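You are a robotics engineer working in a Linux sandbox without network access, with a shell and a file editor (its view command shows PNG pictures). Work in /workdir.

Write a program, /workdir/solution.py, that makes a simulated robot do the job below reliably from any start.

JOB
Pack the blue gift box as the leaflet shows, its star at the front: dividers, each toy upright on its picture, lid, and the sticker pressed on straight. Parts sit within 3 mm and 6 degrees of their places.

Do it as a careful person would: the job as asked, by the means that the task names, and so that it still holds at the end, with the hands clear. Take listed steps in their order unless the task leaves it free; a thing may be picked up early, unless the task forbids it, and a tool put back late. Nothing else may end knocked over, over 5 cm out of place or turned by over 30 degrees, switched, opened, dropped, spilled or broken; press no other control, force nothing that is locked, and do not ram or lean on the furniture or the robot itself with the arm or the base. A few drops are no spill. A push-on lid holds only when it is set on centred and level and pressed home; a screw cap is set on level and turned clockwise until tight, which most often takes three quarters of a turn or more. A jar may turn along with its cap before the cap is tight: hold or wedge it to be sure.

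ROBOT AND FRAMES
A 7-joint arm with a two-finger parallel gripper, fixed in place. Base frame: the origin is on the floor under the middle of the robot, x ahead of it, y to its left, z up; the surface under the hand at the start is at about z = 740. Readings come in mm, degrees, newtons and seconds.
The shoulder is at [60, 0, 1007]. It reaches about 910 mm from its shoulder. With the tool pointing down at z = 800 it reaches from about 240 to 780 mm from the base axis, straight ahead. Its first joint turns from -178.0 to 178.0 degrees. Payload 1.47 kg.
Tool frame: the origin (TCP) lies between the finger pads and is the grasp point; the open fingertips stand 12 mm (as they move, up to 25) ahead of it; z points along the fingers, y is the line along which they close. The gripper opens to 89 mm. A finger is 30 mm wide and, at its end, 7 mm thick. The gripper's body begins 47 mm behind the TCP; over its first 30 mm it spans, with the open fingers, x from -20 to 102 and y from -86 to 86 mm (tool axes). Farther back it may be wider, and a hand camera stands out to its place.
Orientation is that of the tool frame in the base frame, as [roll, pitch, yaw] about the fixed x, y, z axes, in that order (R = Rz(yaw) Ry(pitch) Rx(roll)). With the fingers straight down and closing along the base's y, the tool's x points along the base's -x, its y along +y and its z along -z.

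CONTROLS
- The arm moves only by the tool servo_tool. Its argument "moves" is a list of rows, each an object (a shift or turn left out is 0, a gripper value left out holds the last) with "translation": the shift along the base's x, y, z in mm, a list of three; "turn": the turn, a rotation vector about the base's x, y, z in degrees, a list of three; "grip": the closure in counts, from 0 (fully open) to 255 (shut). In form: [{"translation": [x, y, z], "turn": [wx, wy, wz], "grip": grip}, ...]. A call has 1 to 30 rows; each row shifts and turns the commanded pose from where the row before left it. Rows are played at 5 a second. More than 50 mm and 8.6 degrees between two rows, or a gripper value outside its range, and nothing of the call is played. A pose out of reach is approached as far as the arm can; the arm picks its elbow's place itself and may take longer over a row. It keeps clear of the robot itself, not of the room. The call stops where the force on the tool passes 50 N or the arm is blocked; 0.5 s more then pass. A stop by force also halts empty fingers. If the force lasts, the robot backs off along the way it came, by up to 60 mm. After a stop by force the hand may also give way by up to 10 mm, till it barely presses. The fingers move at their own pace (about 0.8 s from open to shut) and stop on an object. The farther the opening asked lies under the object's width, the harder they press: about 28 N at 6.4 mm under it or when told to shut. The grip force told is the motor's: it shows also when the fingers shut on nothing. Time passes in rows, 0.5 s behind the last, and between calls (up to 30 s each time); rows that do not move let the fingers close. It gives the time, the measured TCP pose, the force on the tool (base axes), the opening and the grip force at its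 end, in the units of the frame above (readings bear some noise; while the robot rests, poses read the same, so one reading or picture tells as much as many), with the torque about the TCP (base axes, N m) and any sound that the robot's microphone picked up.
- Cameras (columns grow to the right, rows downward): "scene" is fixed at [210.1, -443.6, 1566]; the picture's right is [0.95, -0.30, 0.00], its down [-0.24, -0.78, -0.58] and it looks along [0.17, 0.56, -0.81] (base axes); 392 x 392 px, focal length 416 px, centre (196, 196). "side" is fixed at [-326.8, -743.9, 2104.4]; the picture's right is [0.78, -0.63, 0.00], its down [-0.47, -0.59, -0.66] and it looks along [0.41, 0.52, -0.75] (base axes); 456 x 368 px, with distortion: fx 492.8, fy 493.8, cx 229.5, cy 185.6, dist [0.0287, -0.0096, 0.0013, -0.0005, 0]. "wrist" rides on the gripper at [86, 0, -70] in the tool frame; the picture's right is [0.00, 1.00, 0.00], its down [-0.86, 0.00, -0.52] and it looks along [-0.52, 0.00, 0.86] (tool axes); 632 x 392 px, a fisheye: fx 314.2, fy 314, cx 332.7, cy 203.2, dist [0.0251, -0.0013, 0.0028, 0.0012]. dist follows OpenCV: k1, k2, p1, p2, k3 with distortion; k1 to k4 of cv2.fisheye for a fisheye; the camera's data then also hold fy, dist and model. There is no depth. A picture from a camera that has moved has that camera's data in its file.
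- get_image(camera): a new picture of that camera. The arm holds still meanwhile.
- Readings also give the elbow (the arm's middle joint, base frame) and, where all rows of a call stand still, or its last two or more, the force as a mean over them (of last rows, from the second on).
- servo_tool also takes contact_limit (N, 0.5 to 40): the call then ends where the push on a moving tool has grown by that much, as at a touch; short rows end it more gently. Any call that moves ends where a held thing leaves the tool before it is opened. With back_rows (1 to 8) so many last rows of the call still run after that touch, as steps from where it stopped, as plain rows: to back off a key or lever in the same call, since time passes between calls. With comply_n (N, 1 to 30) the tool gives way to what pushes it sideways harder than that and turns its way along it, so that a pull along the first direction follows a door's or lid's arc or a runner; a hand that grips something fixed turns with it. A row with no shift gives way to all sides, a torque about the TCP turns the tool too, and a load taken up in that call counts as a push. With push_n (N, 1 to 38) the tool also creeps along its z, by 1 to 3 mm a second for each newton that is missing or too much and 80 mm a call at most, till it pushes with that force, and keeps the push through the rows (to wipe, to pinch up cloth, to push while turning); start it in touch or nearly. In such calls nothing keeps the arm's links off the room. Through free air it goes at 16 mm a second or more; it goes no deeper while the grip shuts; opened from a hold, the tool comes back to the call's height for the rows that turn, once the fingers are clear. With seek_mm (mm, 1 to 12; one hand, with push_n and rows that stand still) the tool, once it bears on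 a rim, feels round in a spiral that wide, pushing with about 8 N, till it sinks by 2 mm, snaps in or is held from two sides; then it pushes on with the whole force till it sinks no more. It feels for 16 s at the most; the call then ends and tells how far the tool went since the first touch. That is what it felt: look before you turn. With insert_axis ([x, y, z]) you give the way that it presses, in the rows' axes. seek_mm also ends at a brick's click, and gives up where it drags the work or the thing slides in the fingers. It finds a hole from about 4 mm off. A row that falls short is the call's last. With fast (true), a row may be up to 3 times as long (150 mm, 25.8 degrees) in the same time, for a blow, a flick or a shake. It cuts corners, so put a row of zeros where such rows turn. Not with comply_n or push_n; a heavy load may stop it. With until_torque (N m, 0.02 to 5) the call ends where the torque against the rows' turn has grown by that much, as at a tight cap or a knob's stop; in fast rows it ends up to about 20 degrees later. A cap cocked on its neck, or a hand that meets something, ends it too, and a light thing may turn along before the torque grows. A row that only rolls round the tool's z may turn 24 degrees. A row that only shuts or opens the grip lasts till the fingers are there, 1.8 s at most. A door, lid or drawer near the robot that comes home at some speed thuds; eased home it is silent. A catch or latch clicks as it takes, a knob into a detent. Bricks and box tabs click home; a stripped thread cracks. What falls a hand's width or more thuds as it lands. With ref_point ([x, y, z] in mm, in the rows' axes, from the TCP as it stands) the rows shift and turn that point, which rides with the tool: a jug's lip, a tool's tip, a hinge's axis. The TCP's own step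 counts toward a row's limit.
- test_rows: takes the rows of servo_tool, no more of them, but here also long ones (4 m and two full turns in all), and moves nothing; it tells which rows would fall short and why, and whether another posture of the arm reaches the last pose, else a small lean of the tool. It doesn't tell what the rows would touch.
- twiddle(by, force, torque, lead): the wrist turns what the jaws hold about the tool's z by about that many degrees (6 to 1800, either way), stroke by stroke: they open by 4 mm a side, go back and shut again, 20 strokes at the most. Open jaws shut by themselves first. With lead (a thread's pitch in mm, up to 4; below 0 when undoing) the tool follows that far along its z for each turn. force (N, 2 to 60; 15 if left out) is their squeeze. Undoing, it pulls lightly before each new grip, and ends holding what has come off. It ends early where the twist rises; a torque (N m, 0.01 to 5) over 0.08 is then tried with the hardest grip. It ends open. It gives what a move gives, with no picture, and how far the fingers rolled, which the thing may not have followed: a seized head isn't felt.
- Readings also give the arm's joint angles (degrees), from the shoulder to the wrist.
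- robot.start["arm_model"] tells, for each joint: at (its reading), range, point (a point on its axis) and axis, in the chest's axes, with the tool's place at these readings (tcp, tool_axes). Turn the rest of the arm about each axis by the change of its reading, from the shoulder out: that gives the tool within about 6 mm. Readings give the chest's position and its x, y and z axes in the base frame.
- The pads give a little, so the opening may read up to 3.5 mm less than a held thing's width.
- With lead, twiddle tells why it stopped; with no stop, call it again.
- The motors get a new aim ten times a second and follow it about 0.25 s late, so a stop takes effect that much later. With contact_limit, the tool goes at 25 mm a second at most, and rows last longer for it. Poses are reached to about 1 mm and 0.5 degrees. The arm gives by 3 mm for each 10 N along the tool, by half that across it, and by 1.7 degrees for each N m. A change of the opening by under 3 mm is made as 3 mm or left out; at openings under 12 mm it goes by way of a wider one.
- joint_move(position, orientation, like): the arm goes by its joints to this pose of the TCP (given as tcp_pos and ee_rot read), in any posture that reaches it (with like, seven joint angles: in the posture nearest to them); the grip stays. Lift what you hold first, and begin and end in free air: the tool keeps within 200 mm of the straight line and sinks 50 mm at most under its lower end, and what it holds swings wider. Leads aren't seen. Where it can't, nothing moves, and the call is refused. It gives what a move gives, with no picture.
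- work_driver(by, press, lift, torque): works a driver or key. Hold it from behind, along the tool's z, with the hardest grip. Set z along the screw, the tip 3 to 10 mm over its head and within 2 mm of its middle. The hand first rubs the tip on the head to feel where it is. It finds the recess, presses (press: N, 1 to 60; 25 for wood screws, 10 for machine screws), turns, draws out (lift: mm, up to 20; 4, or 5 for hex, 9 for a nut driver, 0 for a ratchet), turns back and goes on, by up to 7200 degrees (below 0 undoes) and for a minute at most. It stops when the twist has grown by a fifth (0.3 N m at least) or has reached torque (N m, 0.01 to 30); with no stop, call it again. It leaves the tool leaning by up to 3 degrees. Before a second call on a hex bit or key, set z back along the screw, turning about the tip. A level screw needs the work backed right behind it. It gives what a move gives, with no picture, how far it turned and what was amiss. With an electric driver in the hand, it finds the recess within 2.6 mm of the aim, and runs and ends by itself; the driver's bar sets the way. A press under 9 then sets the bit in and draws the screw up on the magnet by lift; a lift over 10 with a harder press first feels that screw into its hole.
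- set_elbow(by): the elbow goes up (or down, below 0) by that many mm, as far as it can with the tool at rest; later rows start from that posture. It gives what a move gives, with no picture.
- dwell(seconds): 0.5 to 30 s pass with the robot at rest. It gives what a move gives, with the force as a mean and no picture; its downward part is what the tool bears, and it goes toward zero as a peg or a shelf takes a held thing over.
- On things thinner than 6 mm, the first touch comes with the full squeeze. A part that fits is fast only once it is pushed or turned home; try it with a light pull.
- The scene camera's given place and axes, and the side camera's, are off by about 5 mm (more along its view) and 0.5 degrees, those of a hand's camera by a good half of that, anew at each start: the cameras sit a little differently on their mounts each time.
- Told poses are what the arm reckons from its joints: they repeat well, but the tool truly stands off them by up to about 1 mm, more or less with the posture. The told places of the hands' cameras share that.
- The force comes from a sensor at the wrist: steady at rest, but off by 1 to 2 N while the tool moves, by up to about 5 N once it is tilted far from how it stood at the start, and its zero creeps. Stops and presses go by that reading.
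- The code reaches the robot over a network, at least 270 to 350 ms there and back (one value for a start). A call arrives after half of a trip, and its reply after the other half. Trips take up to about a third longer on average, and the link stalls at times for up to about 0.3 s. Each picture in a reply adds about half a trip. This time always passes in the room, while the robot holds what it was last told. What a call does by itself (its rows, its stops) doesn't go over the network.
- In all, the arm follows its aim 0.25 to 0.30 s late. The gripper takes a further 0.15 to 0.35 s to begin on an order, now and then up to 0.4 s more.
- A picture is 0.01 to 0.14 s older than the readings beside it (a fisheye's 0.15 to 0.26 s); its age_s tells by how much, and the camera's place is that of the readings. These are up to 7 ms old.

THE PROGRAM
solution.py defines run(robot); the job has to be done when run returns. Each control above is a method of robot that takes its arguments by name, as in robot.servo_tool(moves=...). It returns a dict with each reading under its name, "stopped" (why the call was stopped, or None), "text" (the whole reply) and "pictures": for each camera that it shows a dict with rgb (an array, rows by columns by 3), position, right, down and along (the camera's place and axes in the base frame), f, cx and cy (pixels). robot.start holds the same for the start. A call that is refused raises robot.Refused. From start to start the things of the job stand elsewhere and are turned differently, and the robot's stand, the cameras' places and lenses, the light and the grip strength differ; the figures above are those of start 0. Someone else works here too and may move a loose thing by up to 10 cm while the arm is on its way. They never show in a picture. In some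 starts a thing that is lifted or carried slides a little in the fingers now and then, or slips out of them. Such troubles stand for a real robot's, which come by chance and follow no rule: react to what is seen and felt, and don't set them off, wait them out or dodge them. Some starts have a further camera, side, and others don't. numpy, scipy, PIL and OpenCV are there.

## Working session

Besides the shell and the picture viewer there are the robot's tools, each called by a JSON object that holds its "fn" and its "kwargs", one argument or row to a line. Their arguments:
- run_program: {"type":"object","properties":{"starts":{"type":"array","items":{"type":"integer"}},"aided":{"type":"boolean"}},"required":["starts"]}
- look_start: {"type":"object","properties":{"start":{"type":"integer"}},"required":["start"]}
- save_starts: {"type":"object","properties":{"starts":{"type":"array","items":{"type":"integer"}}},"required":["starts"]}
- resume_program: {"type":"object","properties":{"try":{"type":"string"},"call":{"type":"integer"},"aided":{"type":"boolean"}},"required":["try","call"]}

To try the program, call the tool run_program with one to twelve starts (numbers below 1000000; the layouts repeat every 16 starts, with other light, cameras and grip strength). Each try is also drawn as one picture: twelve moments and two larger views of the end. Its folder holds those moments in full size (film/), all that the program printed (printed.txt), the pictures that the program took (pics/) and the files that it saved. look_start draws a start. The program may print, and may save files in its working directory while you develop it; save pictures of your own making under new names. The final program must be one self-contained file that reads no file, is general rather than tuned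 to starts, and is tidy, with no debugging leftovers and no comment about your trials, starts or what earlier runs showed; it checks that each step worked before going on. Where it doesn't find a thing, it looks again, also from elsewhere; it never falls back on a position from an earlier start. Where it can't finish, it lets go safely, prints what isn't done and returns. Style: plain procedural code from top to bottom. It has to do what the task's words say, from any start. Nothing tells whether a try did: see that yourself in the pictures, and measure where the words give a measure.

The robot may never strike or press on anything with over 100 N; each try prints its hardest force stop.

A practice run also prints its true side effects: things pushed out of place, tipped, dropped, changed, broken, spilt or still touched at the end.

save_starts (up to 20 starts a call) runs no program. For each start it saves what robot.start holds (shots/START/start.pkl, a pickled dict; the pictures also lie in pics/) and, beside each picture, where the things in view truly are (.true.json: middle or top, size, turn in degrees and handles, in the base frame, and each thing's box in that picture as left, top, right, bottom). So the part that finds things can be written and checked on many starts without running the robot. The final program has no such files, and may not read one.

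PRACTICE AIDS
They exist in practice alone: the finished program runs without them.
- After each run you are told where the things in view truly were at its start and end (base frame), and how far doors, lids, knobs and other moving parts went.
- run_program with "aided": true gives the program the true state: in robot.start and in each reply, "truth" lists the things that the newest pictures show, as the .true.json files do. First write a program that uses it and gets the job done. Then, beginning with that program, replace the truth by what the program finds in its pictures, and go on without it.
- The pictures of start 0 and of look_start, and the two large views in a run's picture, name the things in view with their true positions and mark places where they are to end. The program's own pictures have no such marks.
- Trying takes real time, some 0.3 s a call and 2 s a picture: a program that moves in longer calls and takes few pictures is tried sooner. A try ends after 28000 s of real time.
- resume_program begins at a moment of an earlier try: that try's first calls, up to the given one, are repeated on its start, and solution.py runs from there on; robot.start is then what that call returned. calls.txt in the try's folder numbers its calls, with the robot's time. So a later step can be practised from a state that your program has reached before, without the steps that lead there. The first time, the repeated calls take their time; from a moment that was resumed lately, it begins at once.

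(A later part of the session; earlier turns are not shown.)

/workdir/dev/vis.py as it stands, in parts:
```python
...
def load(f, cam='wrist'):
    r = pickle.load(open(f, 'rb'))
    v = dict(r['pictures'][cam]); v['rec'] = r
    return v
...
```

View /workdir/v/t.png

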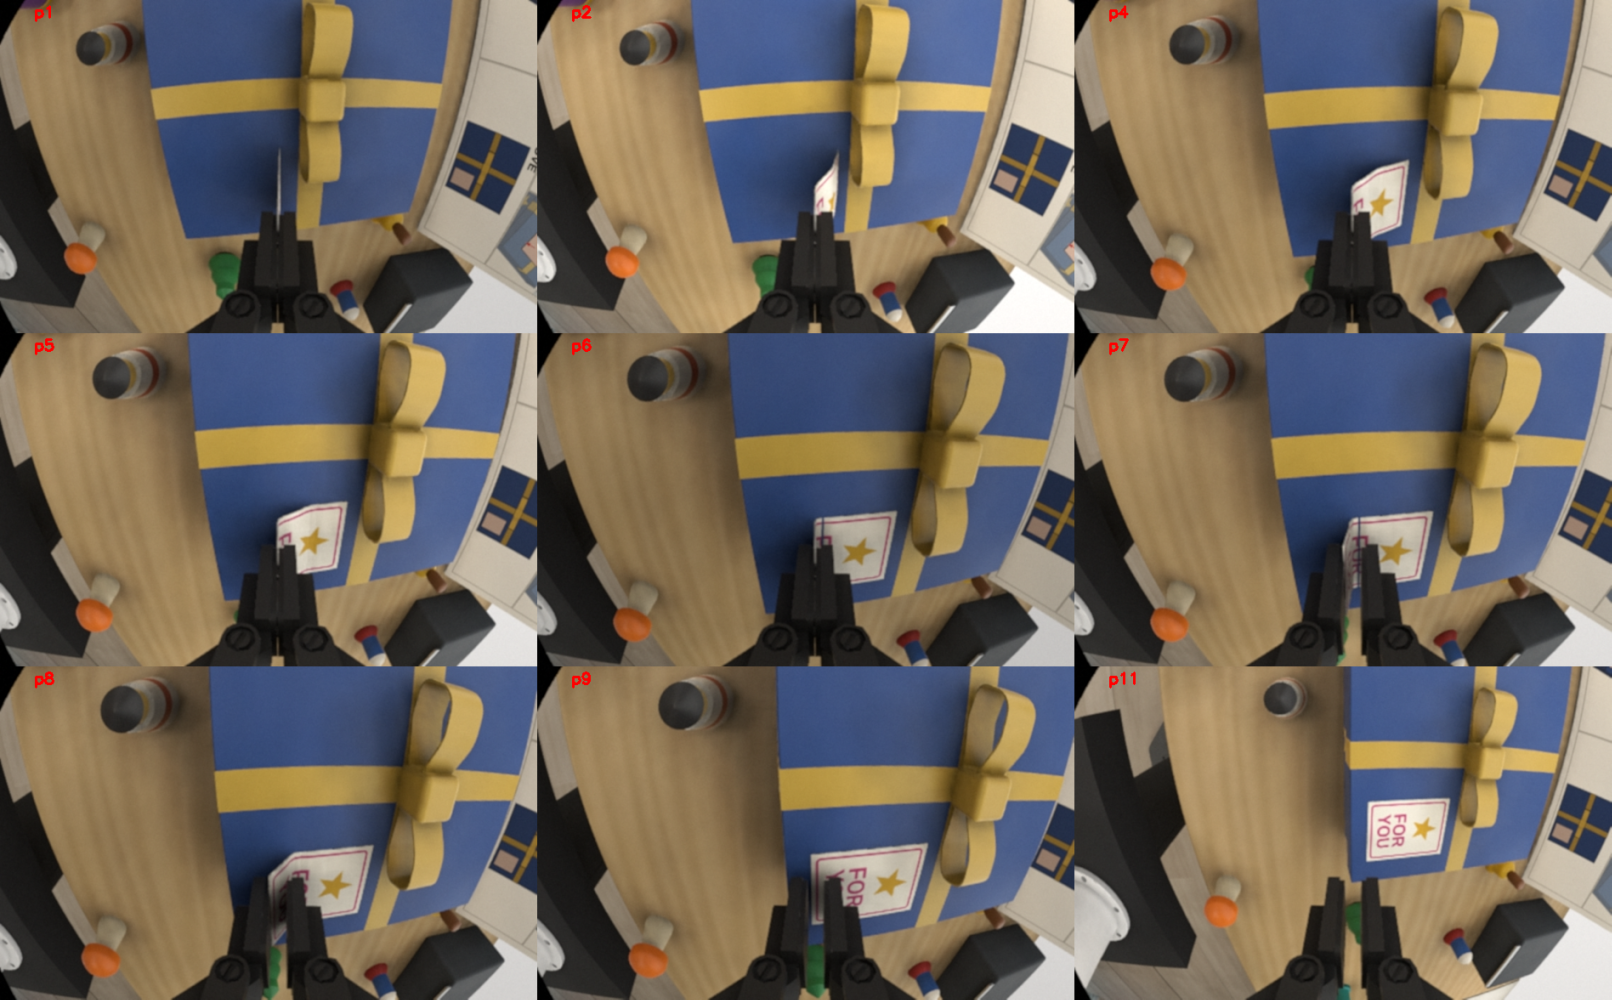

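```bash
cd /workdir; ls; ls runs dev; cat common_x.py; cat dev/vis.py
```

```text
common_x.py
dev
ex1.py
ex2.py
ex3.py
ex4.py
ex5.py
ex6.py
mont.py
pics
runs
shots
solution.py
start0
truth_tab.py
v
dev:
cal0.npy
cal0.py
k1.py
k2.py
m1.py
m2.py
m3.py
vis.py

runs:
002_start5
003_start0
004_start0
005_start0
006_start0
007_start0
008_start0
009_start0
010_start0
import numpy as np, pickle, cv2
from scipy.spatial.transform import Rotation as Rot
np.set_printoptions(precision=2, suppress=True, linewidth=200)
def Rz(a):
    return Rot.from_euler('z', a, degrees=True).as_matrix()
DOWN = np.diag([-1.0, 1.0, -1.0])
def ori(yaw, pitch=0.0):
    return Rz(yaw) @ Rot.from_euler('y', -pitch, degrees=True).as_matrix() @ DOWN
S = {}
def note(r, sync=False):
    S['r'] = r
    S['p'] = np.array(r['tcp_pos'], float)
    S['R'] = Rot.from_euler('xyz', r['ee_rot'], degrees=True).as_matrix()
    S['q'] = np.array(r['joint angles'], float)
    if sync or 'cp' not in S or r['stopped']:
        S['cp'] = S['p'].copy(); S['cR'] = S['R'].copy()
    return r
def wrap(a): return (a + 180) % 360 - 180
def azi(p): return np.degrees(np.arctan2(p[1], p[0] - 60))
def yaw_of(R): return np.degrees(np.arctan2(-R[0, 1], R[1, 1]))
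def cnt(w): return int(np.clip(round(np.interp(w, [0, 6.1, 10.7, 22.1, 32.8, 44.1, 66.8, 88.8], [255, 240, 224, 192, 160, 128, 64, 0])), 0, 255))
def go(robot, p, R=None, grip=None, step=45.0, **kw):
    p = np.array(p, float)
    R = S['cR'] if R is None else R
    d = p - S['cp']
    w = Rot.from_matrix(R @ S['cR'].T).as_rotvec(degrees=True)
    n = int(max(1, np.ceil(np.linalg.norm(d) / step), np.ceil(np.linalg.norm(w) / 8.0)))
    row = {'translation': (d / n).tolist(), 'turn': (w / n).tolist()}
    if grip is not None: row['grip'] = grip
    S['cp'] = p; S['cR'] = R
    while n > 0:
        k = min(n, 30)
        r = note(robot.servo_tool(moves=[row] * k, **kw))
        n -= k
        if r['stopped']: print('   stopped', r['stopped'][:90]); break
    return r
def grip(robot, g):
    return note(robot.servo_tool(moves=[{'grip': g}]))
def travel(robot, p, yaw, pitch=0.0, grip=None):
    y0 = yaw_of(S['R'])
    q7 = wrap(azi(p) - yaw - 180)
    guess = y0 + (azi(p) - azi(S['p'])) - (q7 - S['q'][6])
    y1 = guess + wrap(yaw - guess)
    n = int(np.ceil(abs(y1 - y0) / 120 + 1e-6))
    p0 = S['p'].copy()
    for k in range(1, n + 1):
        r = go(robot, p0 + (np.array(p) - p0) * k / n, ori(y0 + (y1 - y0) * k / n, pitch), grip)
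    return r
def shot(robot, name, cam='wrist'):
    r = robot.get_image(camera=cam)
    r = dict(r); r['p'] = S['p']; r['R'] = S['R']; r['width'] = S['r']['width']
    pickle.dump(r, open(name + '.pkl', 'wb'))
    return r
def campose(target, dist, yaw, elev):
    R = ori(yaw, elev - 31.1)
    along = R @ np.array([-0.517, 0, 0.856])
    c = np.array(target) - along * dist
    return c - R @ np.array([86, 0, -70.0]), elev - 31.1
def tr(r, name):
    return [(t['centre'], t['yaw'], t['tilt'], t['size'], t['foot_top_z']) for t in r['truth'] if t['name'] == name]
def show(tag, r=None):
    r = r or S['r']
    print(tag, r['time_s'], r['tcp_pos'], r['ee_rot'], 'F', r['contact_force'], 'T', r['wrist_torque'], 'w', r['width'], r['grasp_force'], 'q', [int(a) for a in r['joint angles']], [l for l in r['text'].split('\n') if 'sound' in l or 'heard' in l] or '')
def fk(M, q):
    R = np.eye(3); t = np.zeros(3); pts = []; axs = []
    for i in range(7):
        a = np.array(M['axis'][i]); a = a / np.linalg.norm(a); c = np.array(M['point'][i])
        pts.append(R @ c + t); axs.append(R @ a)
        Q = Rot.from_rotvec(a * (q[i] - M['at'][i]), degrees=True).as_matrix()
        t = R @ (c - Q @ c) + t; R = R @ Q
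    ch = np.array([0, 0, 1007.1])
    return R @ M['tcp'] + t + ch, R @ np.array(M['tool_axes']).T, np.array(pts) + ch, np.array(axs)
def ik(M, p, R, q0, pull=None):
    q = np.array(q0, float); pull = q.copy() if pull is None else pull
    lo, hi = np.array(M['range']).T
    for it in range(80):
        pp, RR, pts, axs = fk(M, q)
        e = np.r_[p - pp, 300 * Rot.from_matrix(R @ RR.T).as_rotvec()]
        J = np.c_[np.cross(axs, pp - pts), 300 * axs].T * np.pi / 180
        Ji = J.T @ np.linalg.inv(J @ J.T + .01 * np.eye(6))
        d = Ji @ e + (np.eye(7) - Ji @ J) @ (pull - q) * (.3 if it < 60 else 0)
        q = np.clip(q + d * min(1, 15 / (abs(d).max() + 1e-9)), lo + 3, hi - 3)
    return q, np.linalg.norm(e), pts
def pinch(heading, theta, side):
    z = Rz(heading) @ [np.sin(np.radians(theta)), 0, -np.cos(np.radians(theta))]
    x = Rz(heading) @ [0, side, 0]
    return np.array([x, np.cross(z, x), z]).T
def postures(M, P, R):
    out = []
    for q5 in (-150, -100, -50, 0, 50, 100, 150):
        for q6 in (-35, 45):
            q0 = np.array([azi(P), 10, 0, 130, q5, q6, 0], float)
            Rq = fk(M, q0)[1]; x = Rq.T @ R[:, 0]
            q0[6] = np.degrees(np.arctan2(x[1], x[0]))
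            q, e, pts = ik(M, P, R, q0)
            if e > .5: continue
            pp, RR, pts, axs = fk(M, q)
            J = np.c_[np.cross(axs, pp - pts), 300 * axs].T
            sv = np.linalg.svd(J)[1][-1]
            lo, hi = np.array(M['range']).T
            cost = max(0, q[3] - 145) + max(0, 70 - sv) + np.clip(30 - np.minimum(q - lo, hi - q), 0, None)[[0, 1, 2, 4, 5, 6]].sum() + max(0, 1240 - pts[3][2]) / 5 + abs(q[2]) / 10
            out.append((cost, q, sv))
    return sorted(out, key=lambda a: a[0])
def jump(robot, P, R, q):
    return note(robot.joint_move(position=list(map(float, P)), orientation=Rot.from_matrix(R).as_euler('xyz', degrees=True).tolist(), like=q.tolist()), True)
import numpy as np, cv2, pickle
from scipy.spatial.transform import Rotation as Rot
from scipy.optimize import least_squares
np.set_printoptions(precision=2, suppress=True, linewidth=200)
def Rz(a): return Rot.from_euler('z', a, degrees=True).as_matrix()
def load(f, cam='wrist'):
    r = pickle.load(open(f, 'rb'))
    v = dict(r['pictures'][cam]); v['rec'] = r
    return v
def frame(v, m):
    A = np.array([v['right'], v['down'], v['along']], float).T
    u, _, w = np.linalg.svd(A); A = u @ w
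    c = np.array(v['position'], float)
    if m is None: return c, A
    return c + A @ m[:3], A @ Rot.from_rotvec(m[3:6], degrees=True).as_matrix()
def project(v, P, m=None):
    c, A = frame(v, m)
    q = (np.asarray(P, float) - c) @ A
    k = v.get('dist')
    if v.get('model') == 'fisheye':
        r = np.hypot(q[..., 0], q[..., 1]) + 1e-9
        t = np.arctan2(r, q[..., 2]); t2 = t * t
        s = t * (1 + t2 * (k[0] + t2 * (k[1] + t2 * (k[2] + t2 * k[3])))) / r
        x, y = q[..., 0] * s, q[..., 1] * s
    else:
        x, y = q[..., 0] / q[..., 2], q[..., 1] / q[..., 2]
        if k is not None:
            r2 = x * x + y * y
            s = 1 + r2 * (k[0] + r2 * (k[1] + r2 * k[4]))
            x, y = x * s + 2 * k[2] * x * y + k[3] * (r2 + 2 * x * x), y * s + k[2] * (r2 + 2 * y * y) + 2 * k[3] * x * y
    return np.stack([v['cx'] - .5 + v['f'] * x, v['cy'] - .5 + v.get('fy', v['f']) * y], -1)
def rays(v, uv, m=None):
    c, A = frame(v, m); uv = np.asarray(uv, float)
    x = (uv[..., 0] + .5 - v['cx']) / v['f']; y = (uv[..., 1] + .5 - v['cy']) / v.get('fy', v['f'])
    k = v['dist']; td = np.hypot(x, y) + 1e-9; t = td.copy()
    for _ in range(8):
        t2 = t * t; t = td / (1 + t2 * (k[0] + t2 * (k[1] + t2 * (k[2] + t2 * k[3]))))
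    d = np.stack([x / td * np.sin(t), y / td * np.sin(t), np.cos(t)], -1)
    return c, d @ A.T
def sample(img, uv):
    uv = uv.astype(np.float32); sh = uv.shape[:-1]
    uv = uv.reshape(-1, sh[-1], 2) if len(sh) > 1 else uv.reshape(1, -1, 2)
    o = cv2.remap(img, uv[..., 0], uv[..., 1], cv2.INTER_CUBIC, borderMode=cv2.BORDER_CONSTANT)
    return o.reshape(sh + img.shape[2:])
def rectify(v, o, ex, ey, xr, yr, res, m=None):
    xs = np.arange(xr[0], xr[1] + 1e-6, 1 / res); ys = np.arange(yr[1], yr[0] - 1e-6, -1 / res)
    X, Y = np.meshgrid(xs, ys)
    P = np.array(o) + X[..., None] * np.array(ex) + Y[..., None] * np.array(ey)
    return sample(v['rgb'], project(v, P, m))
def grid(im, xr, yr, res, step=10):
    im = np.ascontiguousarray(im).copy(); ov = im.copy()
    for x in range(int(np.ceil(xr[0] / step)) * step, int(xr[1]) + 1, step):
        u = int(round((x - xr[0]) * res)); cv2.line(ov, (u, 0), (u, im.shape[0]), (0, 255, 255), 1); cv2.putText(im, str(x), (u + 2, 12), 0, .4, (255, 255, 255), 1);cv2.putText(ov, str(x), (u + 2, 12), 0, .4, (255, 255, 255), 1)
    for y in range(int(np.ceil(yr[0] / step)) * step, int(yr[1]) + 1, step):
        u = int(round((yr[1] - y) * res)); cv2.line(ov, (0, u), (im.shape[1], u), (0, 255, 255), 1); cv2.putText(im, str(y), (2, u - 2), 0, .4, (255, 255, 255), 1);cv2.putText(ov, str(y), (2, u - 2), 0, .4, (255, 255, 255), 1)
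    return cv2.addWeighted(im, .7, ov, .3, 0)
def save(f, im): cv2.imwrite('/workdir/v/' + f + '.png', np.ascontiguousarray(im[:, :, ::-1]) if im.ndim == 3 else im)
```

```bash
cd /workdir; cat dev/cal0.py; cat truth_tab.py; cat ex5.py; cat mont.py; python3 truth_tab.py | head -80
```

```text
from vis import *
V = [load(f'../runs/004_start0/box{k}.pkl') for k in range(8)] + [load(f'../runs/003_start0/obj{k}.pkl') for k in (0,1,2)]
# photometric consistency on the floor picture + rim edges
for v in V:
    f = v['rgb'].astype(np.float32)
    v['blue'] = cv2.GaussianBlur(f[..., 2] - f[..., 0], (0, 0), .6)
    v['g'] = cv2.GaussianBlur(np.log(f + 10), (0, 0), 1.0)
def rim(hx, hy, z):
    P, N = [], []
    for s in (-1, 1):
        for t in np.linspace(-.93, .93, 25):
            P.append([t * hx, s * hy, z]); N.append([0, s, 0])
            P.append([s * hx, t * hy, z]); N.append([s, 0, 0])
    return np.array(P), np.array(N, float)
P0, N0 = rim(88, 79, 62)
x = np.array([479, 163, 740, -89] + [0] * 6 + [0, 3.0], float)
gx, gy = np.meshgrid(np.arange(-62, 62, 1.), np.arange(-58, 58, 1.))
for it, L in enumerate([12, 6, 3, 2, 2]):
    obs = []
    for v in V:
        R = Rz(x[3]); P = P0 @ R.T + x[:3]; N = N0 @ R.T
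        c, A = frame(v, x[4:10])
        vis_ = ((c - P) * N).sum(1) < -3
        uv = project(v, P, x[4:10]); T = np.cross([0, 0, 1], N)
        t = project(v, P + T, x[4:10]) - uv; n = np.stack([t[:, 1], -t[:, 0]], 1); n /= np.linalg.norm(n, axis=1)[:, None]
        n *= np.sign(((project(v, P + N, x[4:10]) - uv) * n).sum(1))[:, None]
        s = np.arange(-L - 1, L + 1.01, .25)
        pr = sample(v['blue'], uv[:, None] + s[None, :, None] * n[:, None])
        g = pr[:, :-8] - pr[:, 8:]; ss = s[4:-4]
        k = g.argmax(1); gm = g.max(1)
        w = np.clip(g - .6 * gm[:, None], 0, None) * (abs(ss[None] - ss[k][:, None]) < 2.5); off = (w * ss).sum(1) / (w.sum(1) + 1e-6)
        ok = vis_ & (gm > 35) & (uv[:, 0] > 5) & (uv[:, 0] < 626) & (uv[:, 1] > 5) & (uv[:, 1] < 386) & (sample(v['blue'], uv + n * (off[:, None] + 4)) < -25)
        obs.append((ok, (uv + off[:, None] * n)[ok], n[ok]))
    def res(x):
        out = []; R = Rz(x[3])
        for v, (ok, q, n) in zip(V, obs):
            out.append(((project(v, P0[ok] @ R.T + x[:3], x[4:10]) - q) * n).sum(1) + x[10])
        if it >= 2:
            F = np.stack([gx, gy, gx * 0 + x[11]], -1) @ R.T + x[:3]
            I = np.array([sample(v['g'], project(v, F, x[4:10])) for v in (V[0], V[2], V[4], V[6], V[8])])
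            C = I[..., 0] - I[..., 1], I[..., 2] - I[..., 1]
            for c in C:
                c = c - c.mean((1, 2), keepdims=True); out.append(((c - c.mean(0)) * 3).ravel())
        else: out.append([x[11] - 3])
        return np.concatenate(out)
    sc = np.array([1, 1, 1, .3, 1, 1, 1, .3, .3, .3, 1, 1])
    def jac(x): return np.stack([(res(x + e * .1 * sc) - res(x - e * .1 * sc)) / (.2 * sc[i]) for i, e in enumerate(np.eye(12))], 1)
    s = least_squares(res, x, jac, loss='soft_l1', f_scale=.5, max_nfev=10); x = s.x
    ne = sum(o[0].sum() for o in obs)
    print(x, ne, np.std(s.fun[:ne]), np.median(abs(s.fun[:ne])))
np.save('cal0.npy', x)
i = 0
for o in obs:
    k = o[0].sum(); print(k, np.mean(s.fun[i:i + k]).round(2), np.std(s.fun[i:i + k]).round(2)); i += k
R = Rz(x[3])
I = [rectify(v, x[:3] + [0, 0, x[11]], R[:, 0], R[:, 1], (-85, 85), (-76, 76), 7, x[4:10]) for v in (V[0], V[2], V[4], V[6], V[8])]
save('t', grid(np.median(I, 0).astype(np.uint8), (-85, 85), (-76, 76), 7))
import json,glob
for i in range(16):
    T={}
    for f in glob.glob(f'shots/{i}/pics/*.true.json'):
        for t in json.load(open(f))['things']:
            T[(t['name'],tuple(t['centre']))]=t
    print('--',i)
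    print('  '.join(f"{k[0].replace('wooden ','')}:{[int(a) for a in t['centre']]}/{int(t['yaw'])}" for k,t in sorted(T.items())))
    print('   sizes', {k[0]:t['size'] for k,t in T.items() if 'wooden' not in k[0]}, {a for t in T.values() for a in t})
def run(robot):
    r = note(robot.start)
    M = r['arm_model']
    B = np.array([481, 165, 805.]); by = -89.2; RB = Rz(by)
    th = 10; h = by + 90
    R = pinch(h, th, 1); u = Rz(h) @ [1, 0, 0]; up = np.array([0, 0, 1.])
    far = B + RB @ [53, -19, 0]
    L = 41.3
    def tcp(du, dh): return far - du * u + dh * up - 24.4 * R[:, 2]
    def rep(n):
        r = shot(robot, n); t = tr(r, 'gift sticker')
        print(n, [((RB.T @ (np.array(a[0]) - B)).round(1), a[1:3], a[4]) for a in t], S['r']['contact_force'], S['r']['width'], S['q'].round(), [a[0] for a in tr(r, 'toy gift box')])
    s = np.linspace(0, 1, 50); t0 = np.radians(90 - th)
    go(robot, S['cp'], R)
    go(robot, tcp(L * np.cos(t0), 80), R); show('over')
    go(robot, tcp(L * np.cos(t0), L * np.sin(t0) + 2), step=10); rep('p1')
    for k, a in enumerate([65, 45, 20, 0]):
        ang = np.radians(a) + (t0 - np.radians(a)) * (1 - s) ** 2
        go(robot, tcp(L * np.cos(ang).mean(), L * np.sin(ang).mean()), step=2); rep(f'p{2 + k}')
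    ang = t0 * (1 - s) ** 2; l = 7 / np.sin(ang).mean(); du = L - l + l * np.cos(ang).mean(); print(du)
    go(robot, tcp(du, 7), step=2); rep('p6')
    grip(robot, cnt(7)); rep('p7')
    go(robot, tcp(45, 5), step=2); rep('p8')
    go(robot, tcp(55, 5), step=2); rep('p9')
    go(robot, tcp(70, 5), step=2); rep('p10')
    go(robot, tcp(75, 60), step=10); rep('p11')
    go(robot, [420, 0, 900], ori(-90))
    for p in ([300, -20, 850], [279, -40, 850], [263, -64, 850], [263, -64, 803], [240, -64, 803], [240, -64, 900], [400, -64, 900], [500, 100, 900]):
        go(robot, p); show(str(p))
import pickle,cv2,numpy as np,sys,glob
d=glob.glob(f'/workdir/runs/{sys.argv[1]}*')[0]+'/'
nc=int(sys.argv[2]); sc=float(sys.argv[3])
def g(n):
    P=pickle.load(open(d+n+'.pkl','rb'))['pictures']; a=list(P.values())[0]['rgb'][:,:,::-1].copy()
    a=cv2.copyMakeBorder(a,0,392-a.shape[0],0,632-a.shape[1],0)
    cv2.putText(a,n,(40,20),0,.6,(0,0,255),2); return a
O=[g(n) for n in sys.argv[4:]]
while len(O)%nc: O.append(O[0]*0)
cv2.imwrite('/workdir/v/t.png',cv2.resize(np.vstack([np.hstack(O[i:i+nc]) for i in range(0,len(O),nc)]),None,fx=sc,fy=sc,interpolation=cv2.INTER_CUBIC if sc>1 else cv2.INTER_AREA))
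-- 0
gift sticker:[610, -116, 816]/-96  long divider:[356, 451, 763]/-77  long divider:[423, 466, 763]/-77  ribboned lid:[547, 405, 762]/-90  short divider:[323, 444, 763]/-77  short divider:[390, 459, 763]/-77  toy gift box:[479, 163, 771]/-89  bell:[590, 23, 766]/13  cupcake:[349, 280, 766]/-160  drum:[290, 252, 763]/-27  lighthouse:[356, 197, 766]/69  rocket:[562, -111, 766]/-168  skittle:[333, -241, 766]/-172  toadstool:[279, 25, 766]/-101  tower:[391, -210, 766]/-69  tree:[415, -26, 766]/-120
   sizes {'toy gift box': [176.0, 158.0, 62.0], 'long divider': [169.0, 3.0, 36.0], 'short divider': [151.0, 3.0, 36.0], 'ribboned lid': [184.0, 166.0, 45.0], 'gift sticker': [44.0, 56.0, 0.0]} {'foot_top_z', 'box', 'name', 'size', 'centre', 'yaw', 'tilt'}
-- 1
gift sticker:[478, -115, 816]/-75  long divider:[303, 417, 763]/-95  long divider:[370, 411, 763]/-95  ribboned lid:[496, 420, 762]/-89  short divider:[269, 420, 763]/-95  short divider:[337, 414, 763]/-95  toy gift box:[442, 187, 771]/-75  bell:[296, 58, 766]/-89  cupcake:[375, -146, 766]/30  drum:[302, -101, 763]/-166  lighthouse:[284, 258, 766]/53  rocket:[211, 285, 766]/-143  skittle:[379, -6, 766]/26  toadstool:[248, 174, 766]/85  tower:[519, 23, 766]/-21  tree:[453, -229, 766]/25
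   sizes {'toy gift box': [176.0, 158.0, 62.0], 'long divider': [169.0, 3.0, 36.0], 'short divider': [151.0, 3.0, 36.0], 'ribboned lid': [184.0, 166.0, 45.0], 'gift sticker': [44.0, 56.0, 0.0]} {'foot_top_z', 'box', 'name', 'size', 'centre', 'yaw', 'tilt'}
-- 2
gift sticker:[517, 441, 816]/-75  long divider:[14, 604, 763]/-48  long divider:[65, 650, 763]/-48  ribboned lid:[153, 749, 762]/-48  short divider:[-11, 582, 763]/-48  short divider:[39, 627, 763]/-48  toy gift box:[251, 545, 771]/-51  bell:[421, 558, 766]/-173  cupcake:[340, 301, 766]/135  drum:[376, 477, 763]/-106  lighthouse:[311, 671, 766]/-41  rocket:[424, 163, 766]/-35  skittle:[481, 356, 766]/91  toadstool:[479, 261, 766]/160  tower:[510, 153, 766]/159  tree:[306, 380, 766]/-129
   sizes {'toy gift box': [176.0, 158.0, 62.0], 'long divider': [169.0, 3.0, 36.0], 'short divider': [151.0, 3.0, 36.0], 'ribboned lid': [184.0, 166.0, 45.0], 'gift sticker': [44.0, 56.0, 0.0]} {'foot_top_z', 'box', 'name', 'size', 'centre', 'yaw', 'tilt'}
-- 3
gift sticker:[562, 447, 816]/-44  long divider:[35, 600, 763]/-54  long divider:[90, 640, 763]/-54  ribboned lid:[136, 779, 762]/-45  short divider:[8, 580, 763]/-54  short divider:[63, 620, 763]/-54  toy gift box:[274, 552, 771]/-44  bell:[353, 205, 766]/-49  cupcake:[136, 429, 766]/-145  drum:[288, 307, 763]/162  lighthouse:[502, 358, 766]/-20  rocket:[452, 528, 766]/-142  skittle:[88, 474, 766]/-151  toadstool:[255, 393, 766]/73  tower:[451, 428, 766]/-115  tree:[351, 375, 766]/-34
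   sizes {'toy gift box': [176.0, 158.0, 62.0], 'long divider': [169.0, 3.0, 36.0], 'short divider': [151.0, 3.0, 36.0], 'ribboned lid': [184.0, 166.0, 45.0], 'gift sticker': [44.0, 56.0, 0.0]} {'foot_top_z', 'box', 'name', 'size', 'centre', 'yaw', 'tilt'}
-- 4
gift sticker:[482, 404, 816]/-51  long divider:[-33, 567, 763]/-40  long divider:[11, 619, 763]/-40  ribboned lid:[106, 723, 762]/-127  short divider:[-55, 541, 763]/-40  short divider:[-11, 593, 763]/-40  toy gift box:[227, 522, 771]/-51  bell:[121, 334, 766]/-147  cupcake:[402, 525, 766]/-117  drum:[97, 414, 763]/8  lighthouse:[333, 437, 766]/-168  rocket:[337, 158, 766]/-87  skittle:[398, 259, 766]/41  toadstool:[560, 287, 766]/-120  tower:[209, 270, 766]/5  tree:[201, 360, 766]/143
   sizes {'toy gift box': [176.0, 158.0, 62.0], 'long divider': [169.0, 3.0, 36.0], 'short divider': [151.0, 3.0, 36.0], 'ribboned lid': [184.0, 166.0, 45.0], 'gift sticker': [44.0, 56.0, 0.0]} {'foot_top_z', 'box', 'name', 'size', 'centre', 'yaw', 'tilt'}
-- 5
gift sticker:[509, 1, 816]/-77  long divider:[336, 545, 763]/-82  long divider:[404, 555, 763]/-82  ribboned lid:[550, 531, 762]/85  short divider:[303, 541, 763]/-82  short divider:[370, 550, 763]/-82  toy gift box:[467, 298, 771]/27  bell:[440, -128, 766]/49  cupcake:[302, 319, 766]/172  drum:[401, 49, 763]/157  lighthouse:[408, -48, 766]/-63  rocket:[424, -237, 766]/57  skittle:[311, 49, 766]/-20  toadstool:[353, -79, 766]/5  tower:[611, -121, 766]/-111  tree:[563, 131, 766]/25
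   sizes {'toy gift box': [176.0, 158.0, 62.0], 'long divider': [169.0, 3.0, 36.0], 'short divider': [151.0, 3.0, 36.0], 'ribboned lid': [184.0, 166.0, 45.0], 'gift sticker': [44.0, 56.0, 0.0]} {'foot_top_z', 'box', 'name', 'size', 'centre', 'yaw', 'tilt'}
-- 6
gift sticker:[621, 28, 816]/-88  long divider:[394, 547, 763]/-96  long divider:[461, 540, 763]/-96  ribboned lid:[592, 531, 762]/-87  short divider:[360, 551, 763]/-96  short divider:[428, 543, 763]/-96  toy gift box:[519, 231, 771]/179  bell:[365, 170, 766]/-152  cupcake:[529, 372, 766]/85  drum:[418, 33, 763]/119  lighthouse:[625, -72, 766]/-131  rocket:[654, 242, 766]/-61  skittle:[498, 93, 766]/59  toadstool:[387, 339, 766]/131  tower:[355, 37, 766]/40  tree:[448, -113, 766]/117
   sizes {'toy gift box': [176.0, 158.0, 62.0], 'long divider': [169.0, 3.0, 36.0], 'short divider': [151.0, 3.0, 36.0], 'ribboned lid': [184.0, 166.0, 45.0], 'gift sticker': [44.0, 56.0, 0.0]} {'foot_top_z', 'box', 'name', 'size', 'centre', 'yaw', 'tilt'}
-- 7
gift sticker:[565, -20, 816]/-85  long divider:[349, 466, 763]/-86  long divider:[417, 471, 763]/-86  ribboned lid:[545, 536, 762]/-97  short divider:[315, 463, 763]/-86  short divider:[383, 469, 763]/-86  toy gift box:[441, 265, 771]/-88  bell:[306, 191, 766]/-13  cupcake:[376, -34, 766]/170  drum:[436, 102, 763]/-82  lighthouse:[372, 31, 766]/98  rocket:[516, 64, 766]/150  skittle:[601, 231, 766]/126  toadstool:[366, 131, 766]/-144  tower:[512, -15, 766]/-24  tree:[465, -116, 766]/-129
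   sizes {'toy gift box': [176.0, 158.0, 62.0], 'long divider': [169.0, 3.0, 36.0], 'short divider': [151.0, 3.0, 36.0], 'ribboned lid': [184.0, 166.0, 45.0], 'gift sticker': [44.0, 56.0, 0.0]} {'foot_top_z', 'box', 'name', 'size', 'centre', 'yaw', 'tilt'}
-- 8
gift sticker:[593, -28, 816]/-97  long divider:[330, 536, 763]/-82  long divider:[397, 546, 763]/-82  ribboned lid:[530, 542, 762]/-92  short divider:[296, 531, 763]/-82  short divider:[363, 541, 763]/-82  toy gift box:[502, 278, 771]/-96  bell:[395, 46, 766]/126  cupcake:[348, -203, 766]/-98  drum:[351, -74, 763]/168  lighthouse:[490, -126, 766]/26  rocket:[316, 354, 766]/-98  skittle:[600, 86, 766]/-174  toadstool:[308, 216, 766]/-3  tower:[506, 94, 766]/84  tree:[313, 152, 766]/140
   sizes {'toy gift box': [176.0, 158.0, 62.0], 'long divider': [169.0, 3.0, 36.0], 'short divider': [151.0, 3.0, 36.0], 'ribboned lid': [184.0, 166.0, 45.0], 'gift sticker': [44.0, 56.0, 0.0]} {'foot_top_z', 'box', 'name', 'size', 'centre', 'yaw', 'tilt'}
-- 9
gift sticker:[538, -145, 816]/-82  long divider:[333, 382, 763]/-91  long divider:[401, 380, 763]/-91  ribboned lid:[520, 432, 762]/92  short divider:[299, 382, 763]/-91  short divider:[367, 381, 763]/-91  toy gift box:[493, 156, 771]/-84  bell:[313, 169, 766]/150  cupcake:[356, 13, 766]/94  drum:[585, -16, 763]/92  lighthouse:[592, 294, 766]/68  rocket:[362, 242, 766]/109  skittle:[318, -296, 766]/100  toadstool:[491, -67, 766]/15  tower:[296, -158, 766]/-62  tree:[405, -73, 766]/-84
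   sizes {'toy gift box': [176.0, 158.0, 62.0], 'long divider': [169.0, 3.0, 36.0], 'short divider': [151.0, 3.0, 36.0], 'ribboned lid': [184.0, 166.0, 45.0], 'gift sticker': [44.0, 56.0, 0.0]} {'foot_top_z', 'box', 'name', 'size', 'centre', 'yaw', 'tilt'}
-- 10
gift sticker:[596, 446, 816]/-66  long divider:[2, 618, 763]/-55  long divider:[58, 657, 763]/-55  ribboned lid:[150, 739, 762]/-45  short divider:[-25, 598, 763]/-55  short divider:[30, 637, 763]/-55  toy gift box:[327, 506, 771]/53  bell:[403, 314, 766]/-69  cupcake:[330, 266, 766]/-22  drum:[108, 407, 763]/-103  lighthouse:[483, 352, 766]/127  rocket:[460, 415, 766]/-117  skittle:[455, 76, 766]/45  toadstool:[274, 340, 766]/-173  tower:[436, 247, 766]/-173  tree:[571, 207, 766]/-154
   sizes {'toy gift box': [176.0, 158.0, 62.0], 'long divider': [169.0, 3.0, 36.0], 'short divider': [151.0, 3.0, 36.0], 'ribboned lid': [184.0, 166.0, 45.0], 'gift sticker': [44.0, 56.0, 0.0]} {'foot_top_z', 'box', 'name', 'size', 'centre', 'yaw', 'tilt'}
-- 11
gift sticker:[536, 325, 816]/-50  long divider:[-12, 574, 763]/-46  long divider:[37, 620, 763]/-46  ribboned lid:[155, 671, 762]/-45  short divider:[-37, 550, 763]/-46  short divider:[12, 597, 763]/-46  toy gift box:[270, 491, 771]/59  bell:[446, 49, 766]/159  cupcake:[69, 471, 766]/167  drum:[350, 315, 763]/-21  lighthouse:[453, 396, 766]/23  rocket:[366, 199, 766]/-135  skittle:[142, 405, 766]/48  toadstool:[191, 339, 766]/101  tower:[540, 253, 766]/-28  tree:[449, 295, 766]/-93
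   sizes {'toy gift box': [176.0, 158.0, 62.0], 'long divider': [169.0, 3.0, 36.0], 'short divider': [151.0, 3.0, 36.0], 'ribboned lid': [184.0, 166.0, 45.0], 'gift sticker': [44.0, 56.0, 0.0]} {'foot_top_z', 'box', 'name', 'size', 'centre', 'yaw', 'tilt'}
-- 12
gift sticker:[582, -81, 816]/-122  long divider:[330, 476, 763]/-95  long divider:[398, 471, 763]/-95  ribboned lid:[535, 493, 762]/99  short divider:[296, 479, 763]/-95  short divider:[364, 474, 763]/-95  toy gift box:[455, 254, 771]/-87  bell:[322, 75, 766]/166  cupcake:[302, 163, 766]/-158  drum:[389, 31, 763]/142  lighthouse:[589, 155, 766]/119  rocket:[475, -137, 766]/-123  skittle:[296, 222, 766]/-65  toadstool:[411, -205, 766]/-98  tower:[447, -56, 766]/99  tree:[527, 67, 766]/-86
   sizes {'toy gift box': [176.0, 158.0, 62.0], 'long divider': [169.0, 3.0, 36.0], 'short divider': [151.0, 3.0, 36.0], 'ribboned lid': [184.0, 166.0, 45.0], 'gift sticker': [44.0, 56.0, 0.0]} {'foot_top_z', 'box', 'name', 'size', 'centre', 'yaw', 'tilt'}
-- 13
gift sticker:[540, 411, 816]/-30  long divider:[33, 543, 763]/-43  long divider:[79, 593, 763]/-43  ribboned lid:[112, 735, 762]/-43  short divider:[10, 518, 763]/-43  short divider:[56, 568, 763]/-43  toy gift box:[286, 537, 771]/44  bell:[470, 278, 766]/-95  cupcake:[473, 182, 766]/99  drum:[95, 436, 763]/-35  lighthouse:[222, 635, 766]/43  rocket:[269, 336, 766]/-1  skittle:[358, 306, 766]/-52  toadstool:[299, 216, 766]/-40  tower:[383, 450, 766]/-86  tree:[538, 307, 766]/-19
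   sizes {'toy gift box': [176.0, 158.0, 62.0], 'long divider': [169.0, 3.0, 36.0], 'short divider': [151.0, 3.0, 36.0], 'ribboned lid': [184.0, 166.0, 45.0], 'gift sticker': [44.0, 56.0, 0.0]} {'foot_top_z', 'box', 'name', 'size', 'centre', 'yaw', 'tilt'}
-- 14
gift sticker:[567, 399, 816]/-68  long divider:[55, 587, 763]/-32  long divider:[92, 645, 763]/-32  ribboned lid:[171, 744, 762]/-45  short divider:[37, 558, 763]/-32  short divider:[74, 616, 763]/-32  toy gift box:[298, 489, 771]/-41  bell:[391, 183, 766]/-98  cupcake:[440, 547, 766]/68  drum:[561, 178, 763]/-159  lighthouse:[237, 621, 766]/168  rocket:[509, 492, 766]/171  skittle:[422, 397, 766]/-39  toadstool:[351, 327, 766]/36  tower:[201, 388, 766]/18  tree:[459, 341, 766]/148
   sizes {'toy gift box': [176.0, 158.0, 62.0], 'long divider': [169.0, 3.0, 36.0], 'short divider': [151.0, 3.0, 36.0], 'ribboned lid': [184.0, 166.0, 45.0], 'gift sticker': [44.0, 56.0, 0.0]} {'foot_top_z', 'box', 'name', 'size', 'centre', 'yaw', 'tilt'}
-- 15
gift sticker:[537, -58, 816]/-126  long divider:[286, 392, 763]/-93  long divider:[353, 389, 763]/-93  ribboned lid:[496, 473, 762]/-99  short divider:[252, 394, 763]/-93  short divider:[320, 391, 763]/-93  toy gift box:[470, 237, 771]/-91  bell:[263, -64, 766]/-13  cupcake:[361, -96, 766]/-162  drum:[245, 182, 763]/122  lighthouse:[449, 76, 766]/-87  rocket:[334, 213, 766]/86  skittle:[451, -122, 766]/89  toadstool:[376, -33, 766]/-22  tower:[306, -147, 766]/-11  tree:[355, 30, 766]/177
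   sizes {'toy gift box': [176.0, 158.0, 62.0], 'long divider': [169.0, 3.0, 36.0], 'short divider': [151.0, 3.0, 36.0], 'ribboned lid': [184.0, 166.0, 45.0], 'gift sticker': [44.0, 56.0, 0.0]} {'foot_top_z', 'box', 'name', 'size', 'centre', 'yaw', 'tilt'}
```

View /workdir/start0/pics/000_scene.png

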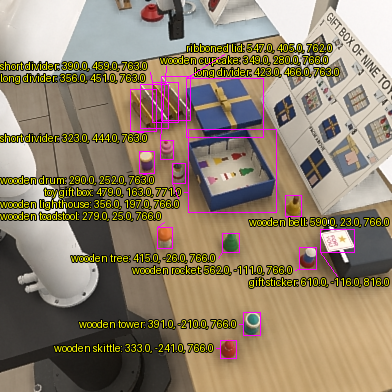

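```bash
cd /workdir; python3 mont.py 003 3 0.8 leaf0 leaf3 leaf5 obj0 obj3 obj4 obj5 obj6 obj7 obj8 obj9 obj10; cat start0/pics/000_wrist.json | head -60; python3 -c "
import pickle
s=pickle.load(open('shots/0/start.pkl','rb'))
print(s.keys()); print(s['arm_model']); print(s['text'])"
```

```text
{"position": [306.5, 345.1, 1143.2], "right": [-0.0023, 1.0, 0.0004], "down": [0.8559, 0.0018, 0.5171], "along": [0.5171, 0.0015, -0.8559], "f": 314.2, "cx": 332.7, "cy": 203.2, "fy": 314.0, "dist": [0.0251, -0.0013, 0.0028, 0.0012], "model": "fisheye", "age_s": 0.229}dict_keys(['stopped', 'text', 'time_s', 'tcp_pos', 'ee_rot', 'contact_force', 'wrist_torque', 'width', 'grasp_force', 'joint angles', 'elbow', 'chest position', 'chest axes', 'pictures', 'arm_model'])
{'at': [44.99, 0.2, 1.03, 99.27, 0.01, 80.53, -134.03], 'range': [[-175.0, 175.0], [-116.0, 118.0], [-175.0, 175.0], [-3.0, 181.0], [-175.0, 175.0], [-95.0, 178.0], [-175.0, 175.0]], 'point': [[60.0, 0.0, 0.0], [60.0, 0.0, 0.0], [60.7, 0.7, 293.0], [97.2, 38.5, 292.8], [340.6, 290.8, 312.9], [340.6, 290.8, 312.9], [393.4, 345.4, 215.9]], 'axis': [[0.0, 0.0, 1.0], [-0.707, 0.7073, 0.0], [0.0025, 0.0025, 1.0], [-0.7195, 0.6945, 0.0001], [0.685, 0.7097, -0.1646], [-0.7195, 0.6945, 0.0002], [-0.0001, 0.0001, -1.0]], 'slides': [False, False, False, False, False, False, False], 'tcp': [393.4, 345.5, 66.1], 'tool_axes': [[-1.0, -0.0007, 0.0001], [-0.0007, 1.0, 0.0001], [-0.0001, 0.0001, -1.0]]}
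time_s: 0.0
tcp_pos: [393.4, 345.4, 1073.3]
ee_rot: [-180.0, 0.0, -179.9]
contact_force: [0.0, 0.0, 0.0]
wrist_torque: [0.0, 0.0, 0.0]
width: 88.8
grasp_force: 0.1
joint angles: [45.0, 0.2, 1.0, 99.3, 0.0, 80.5, -134.0]
elbow: [96.9, 39.1, 1300.0]
chest position: [0.0, -0.0, 1007.1]
chest axes: [[1.0, 0.0004, 0.0], [-0.0004, 1.0, 0.0], [0.0, 0.0, 1.0]]
```

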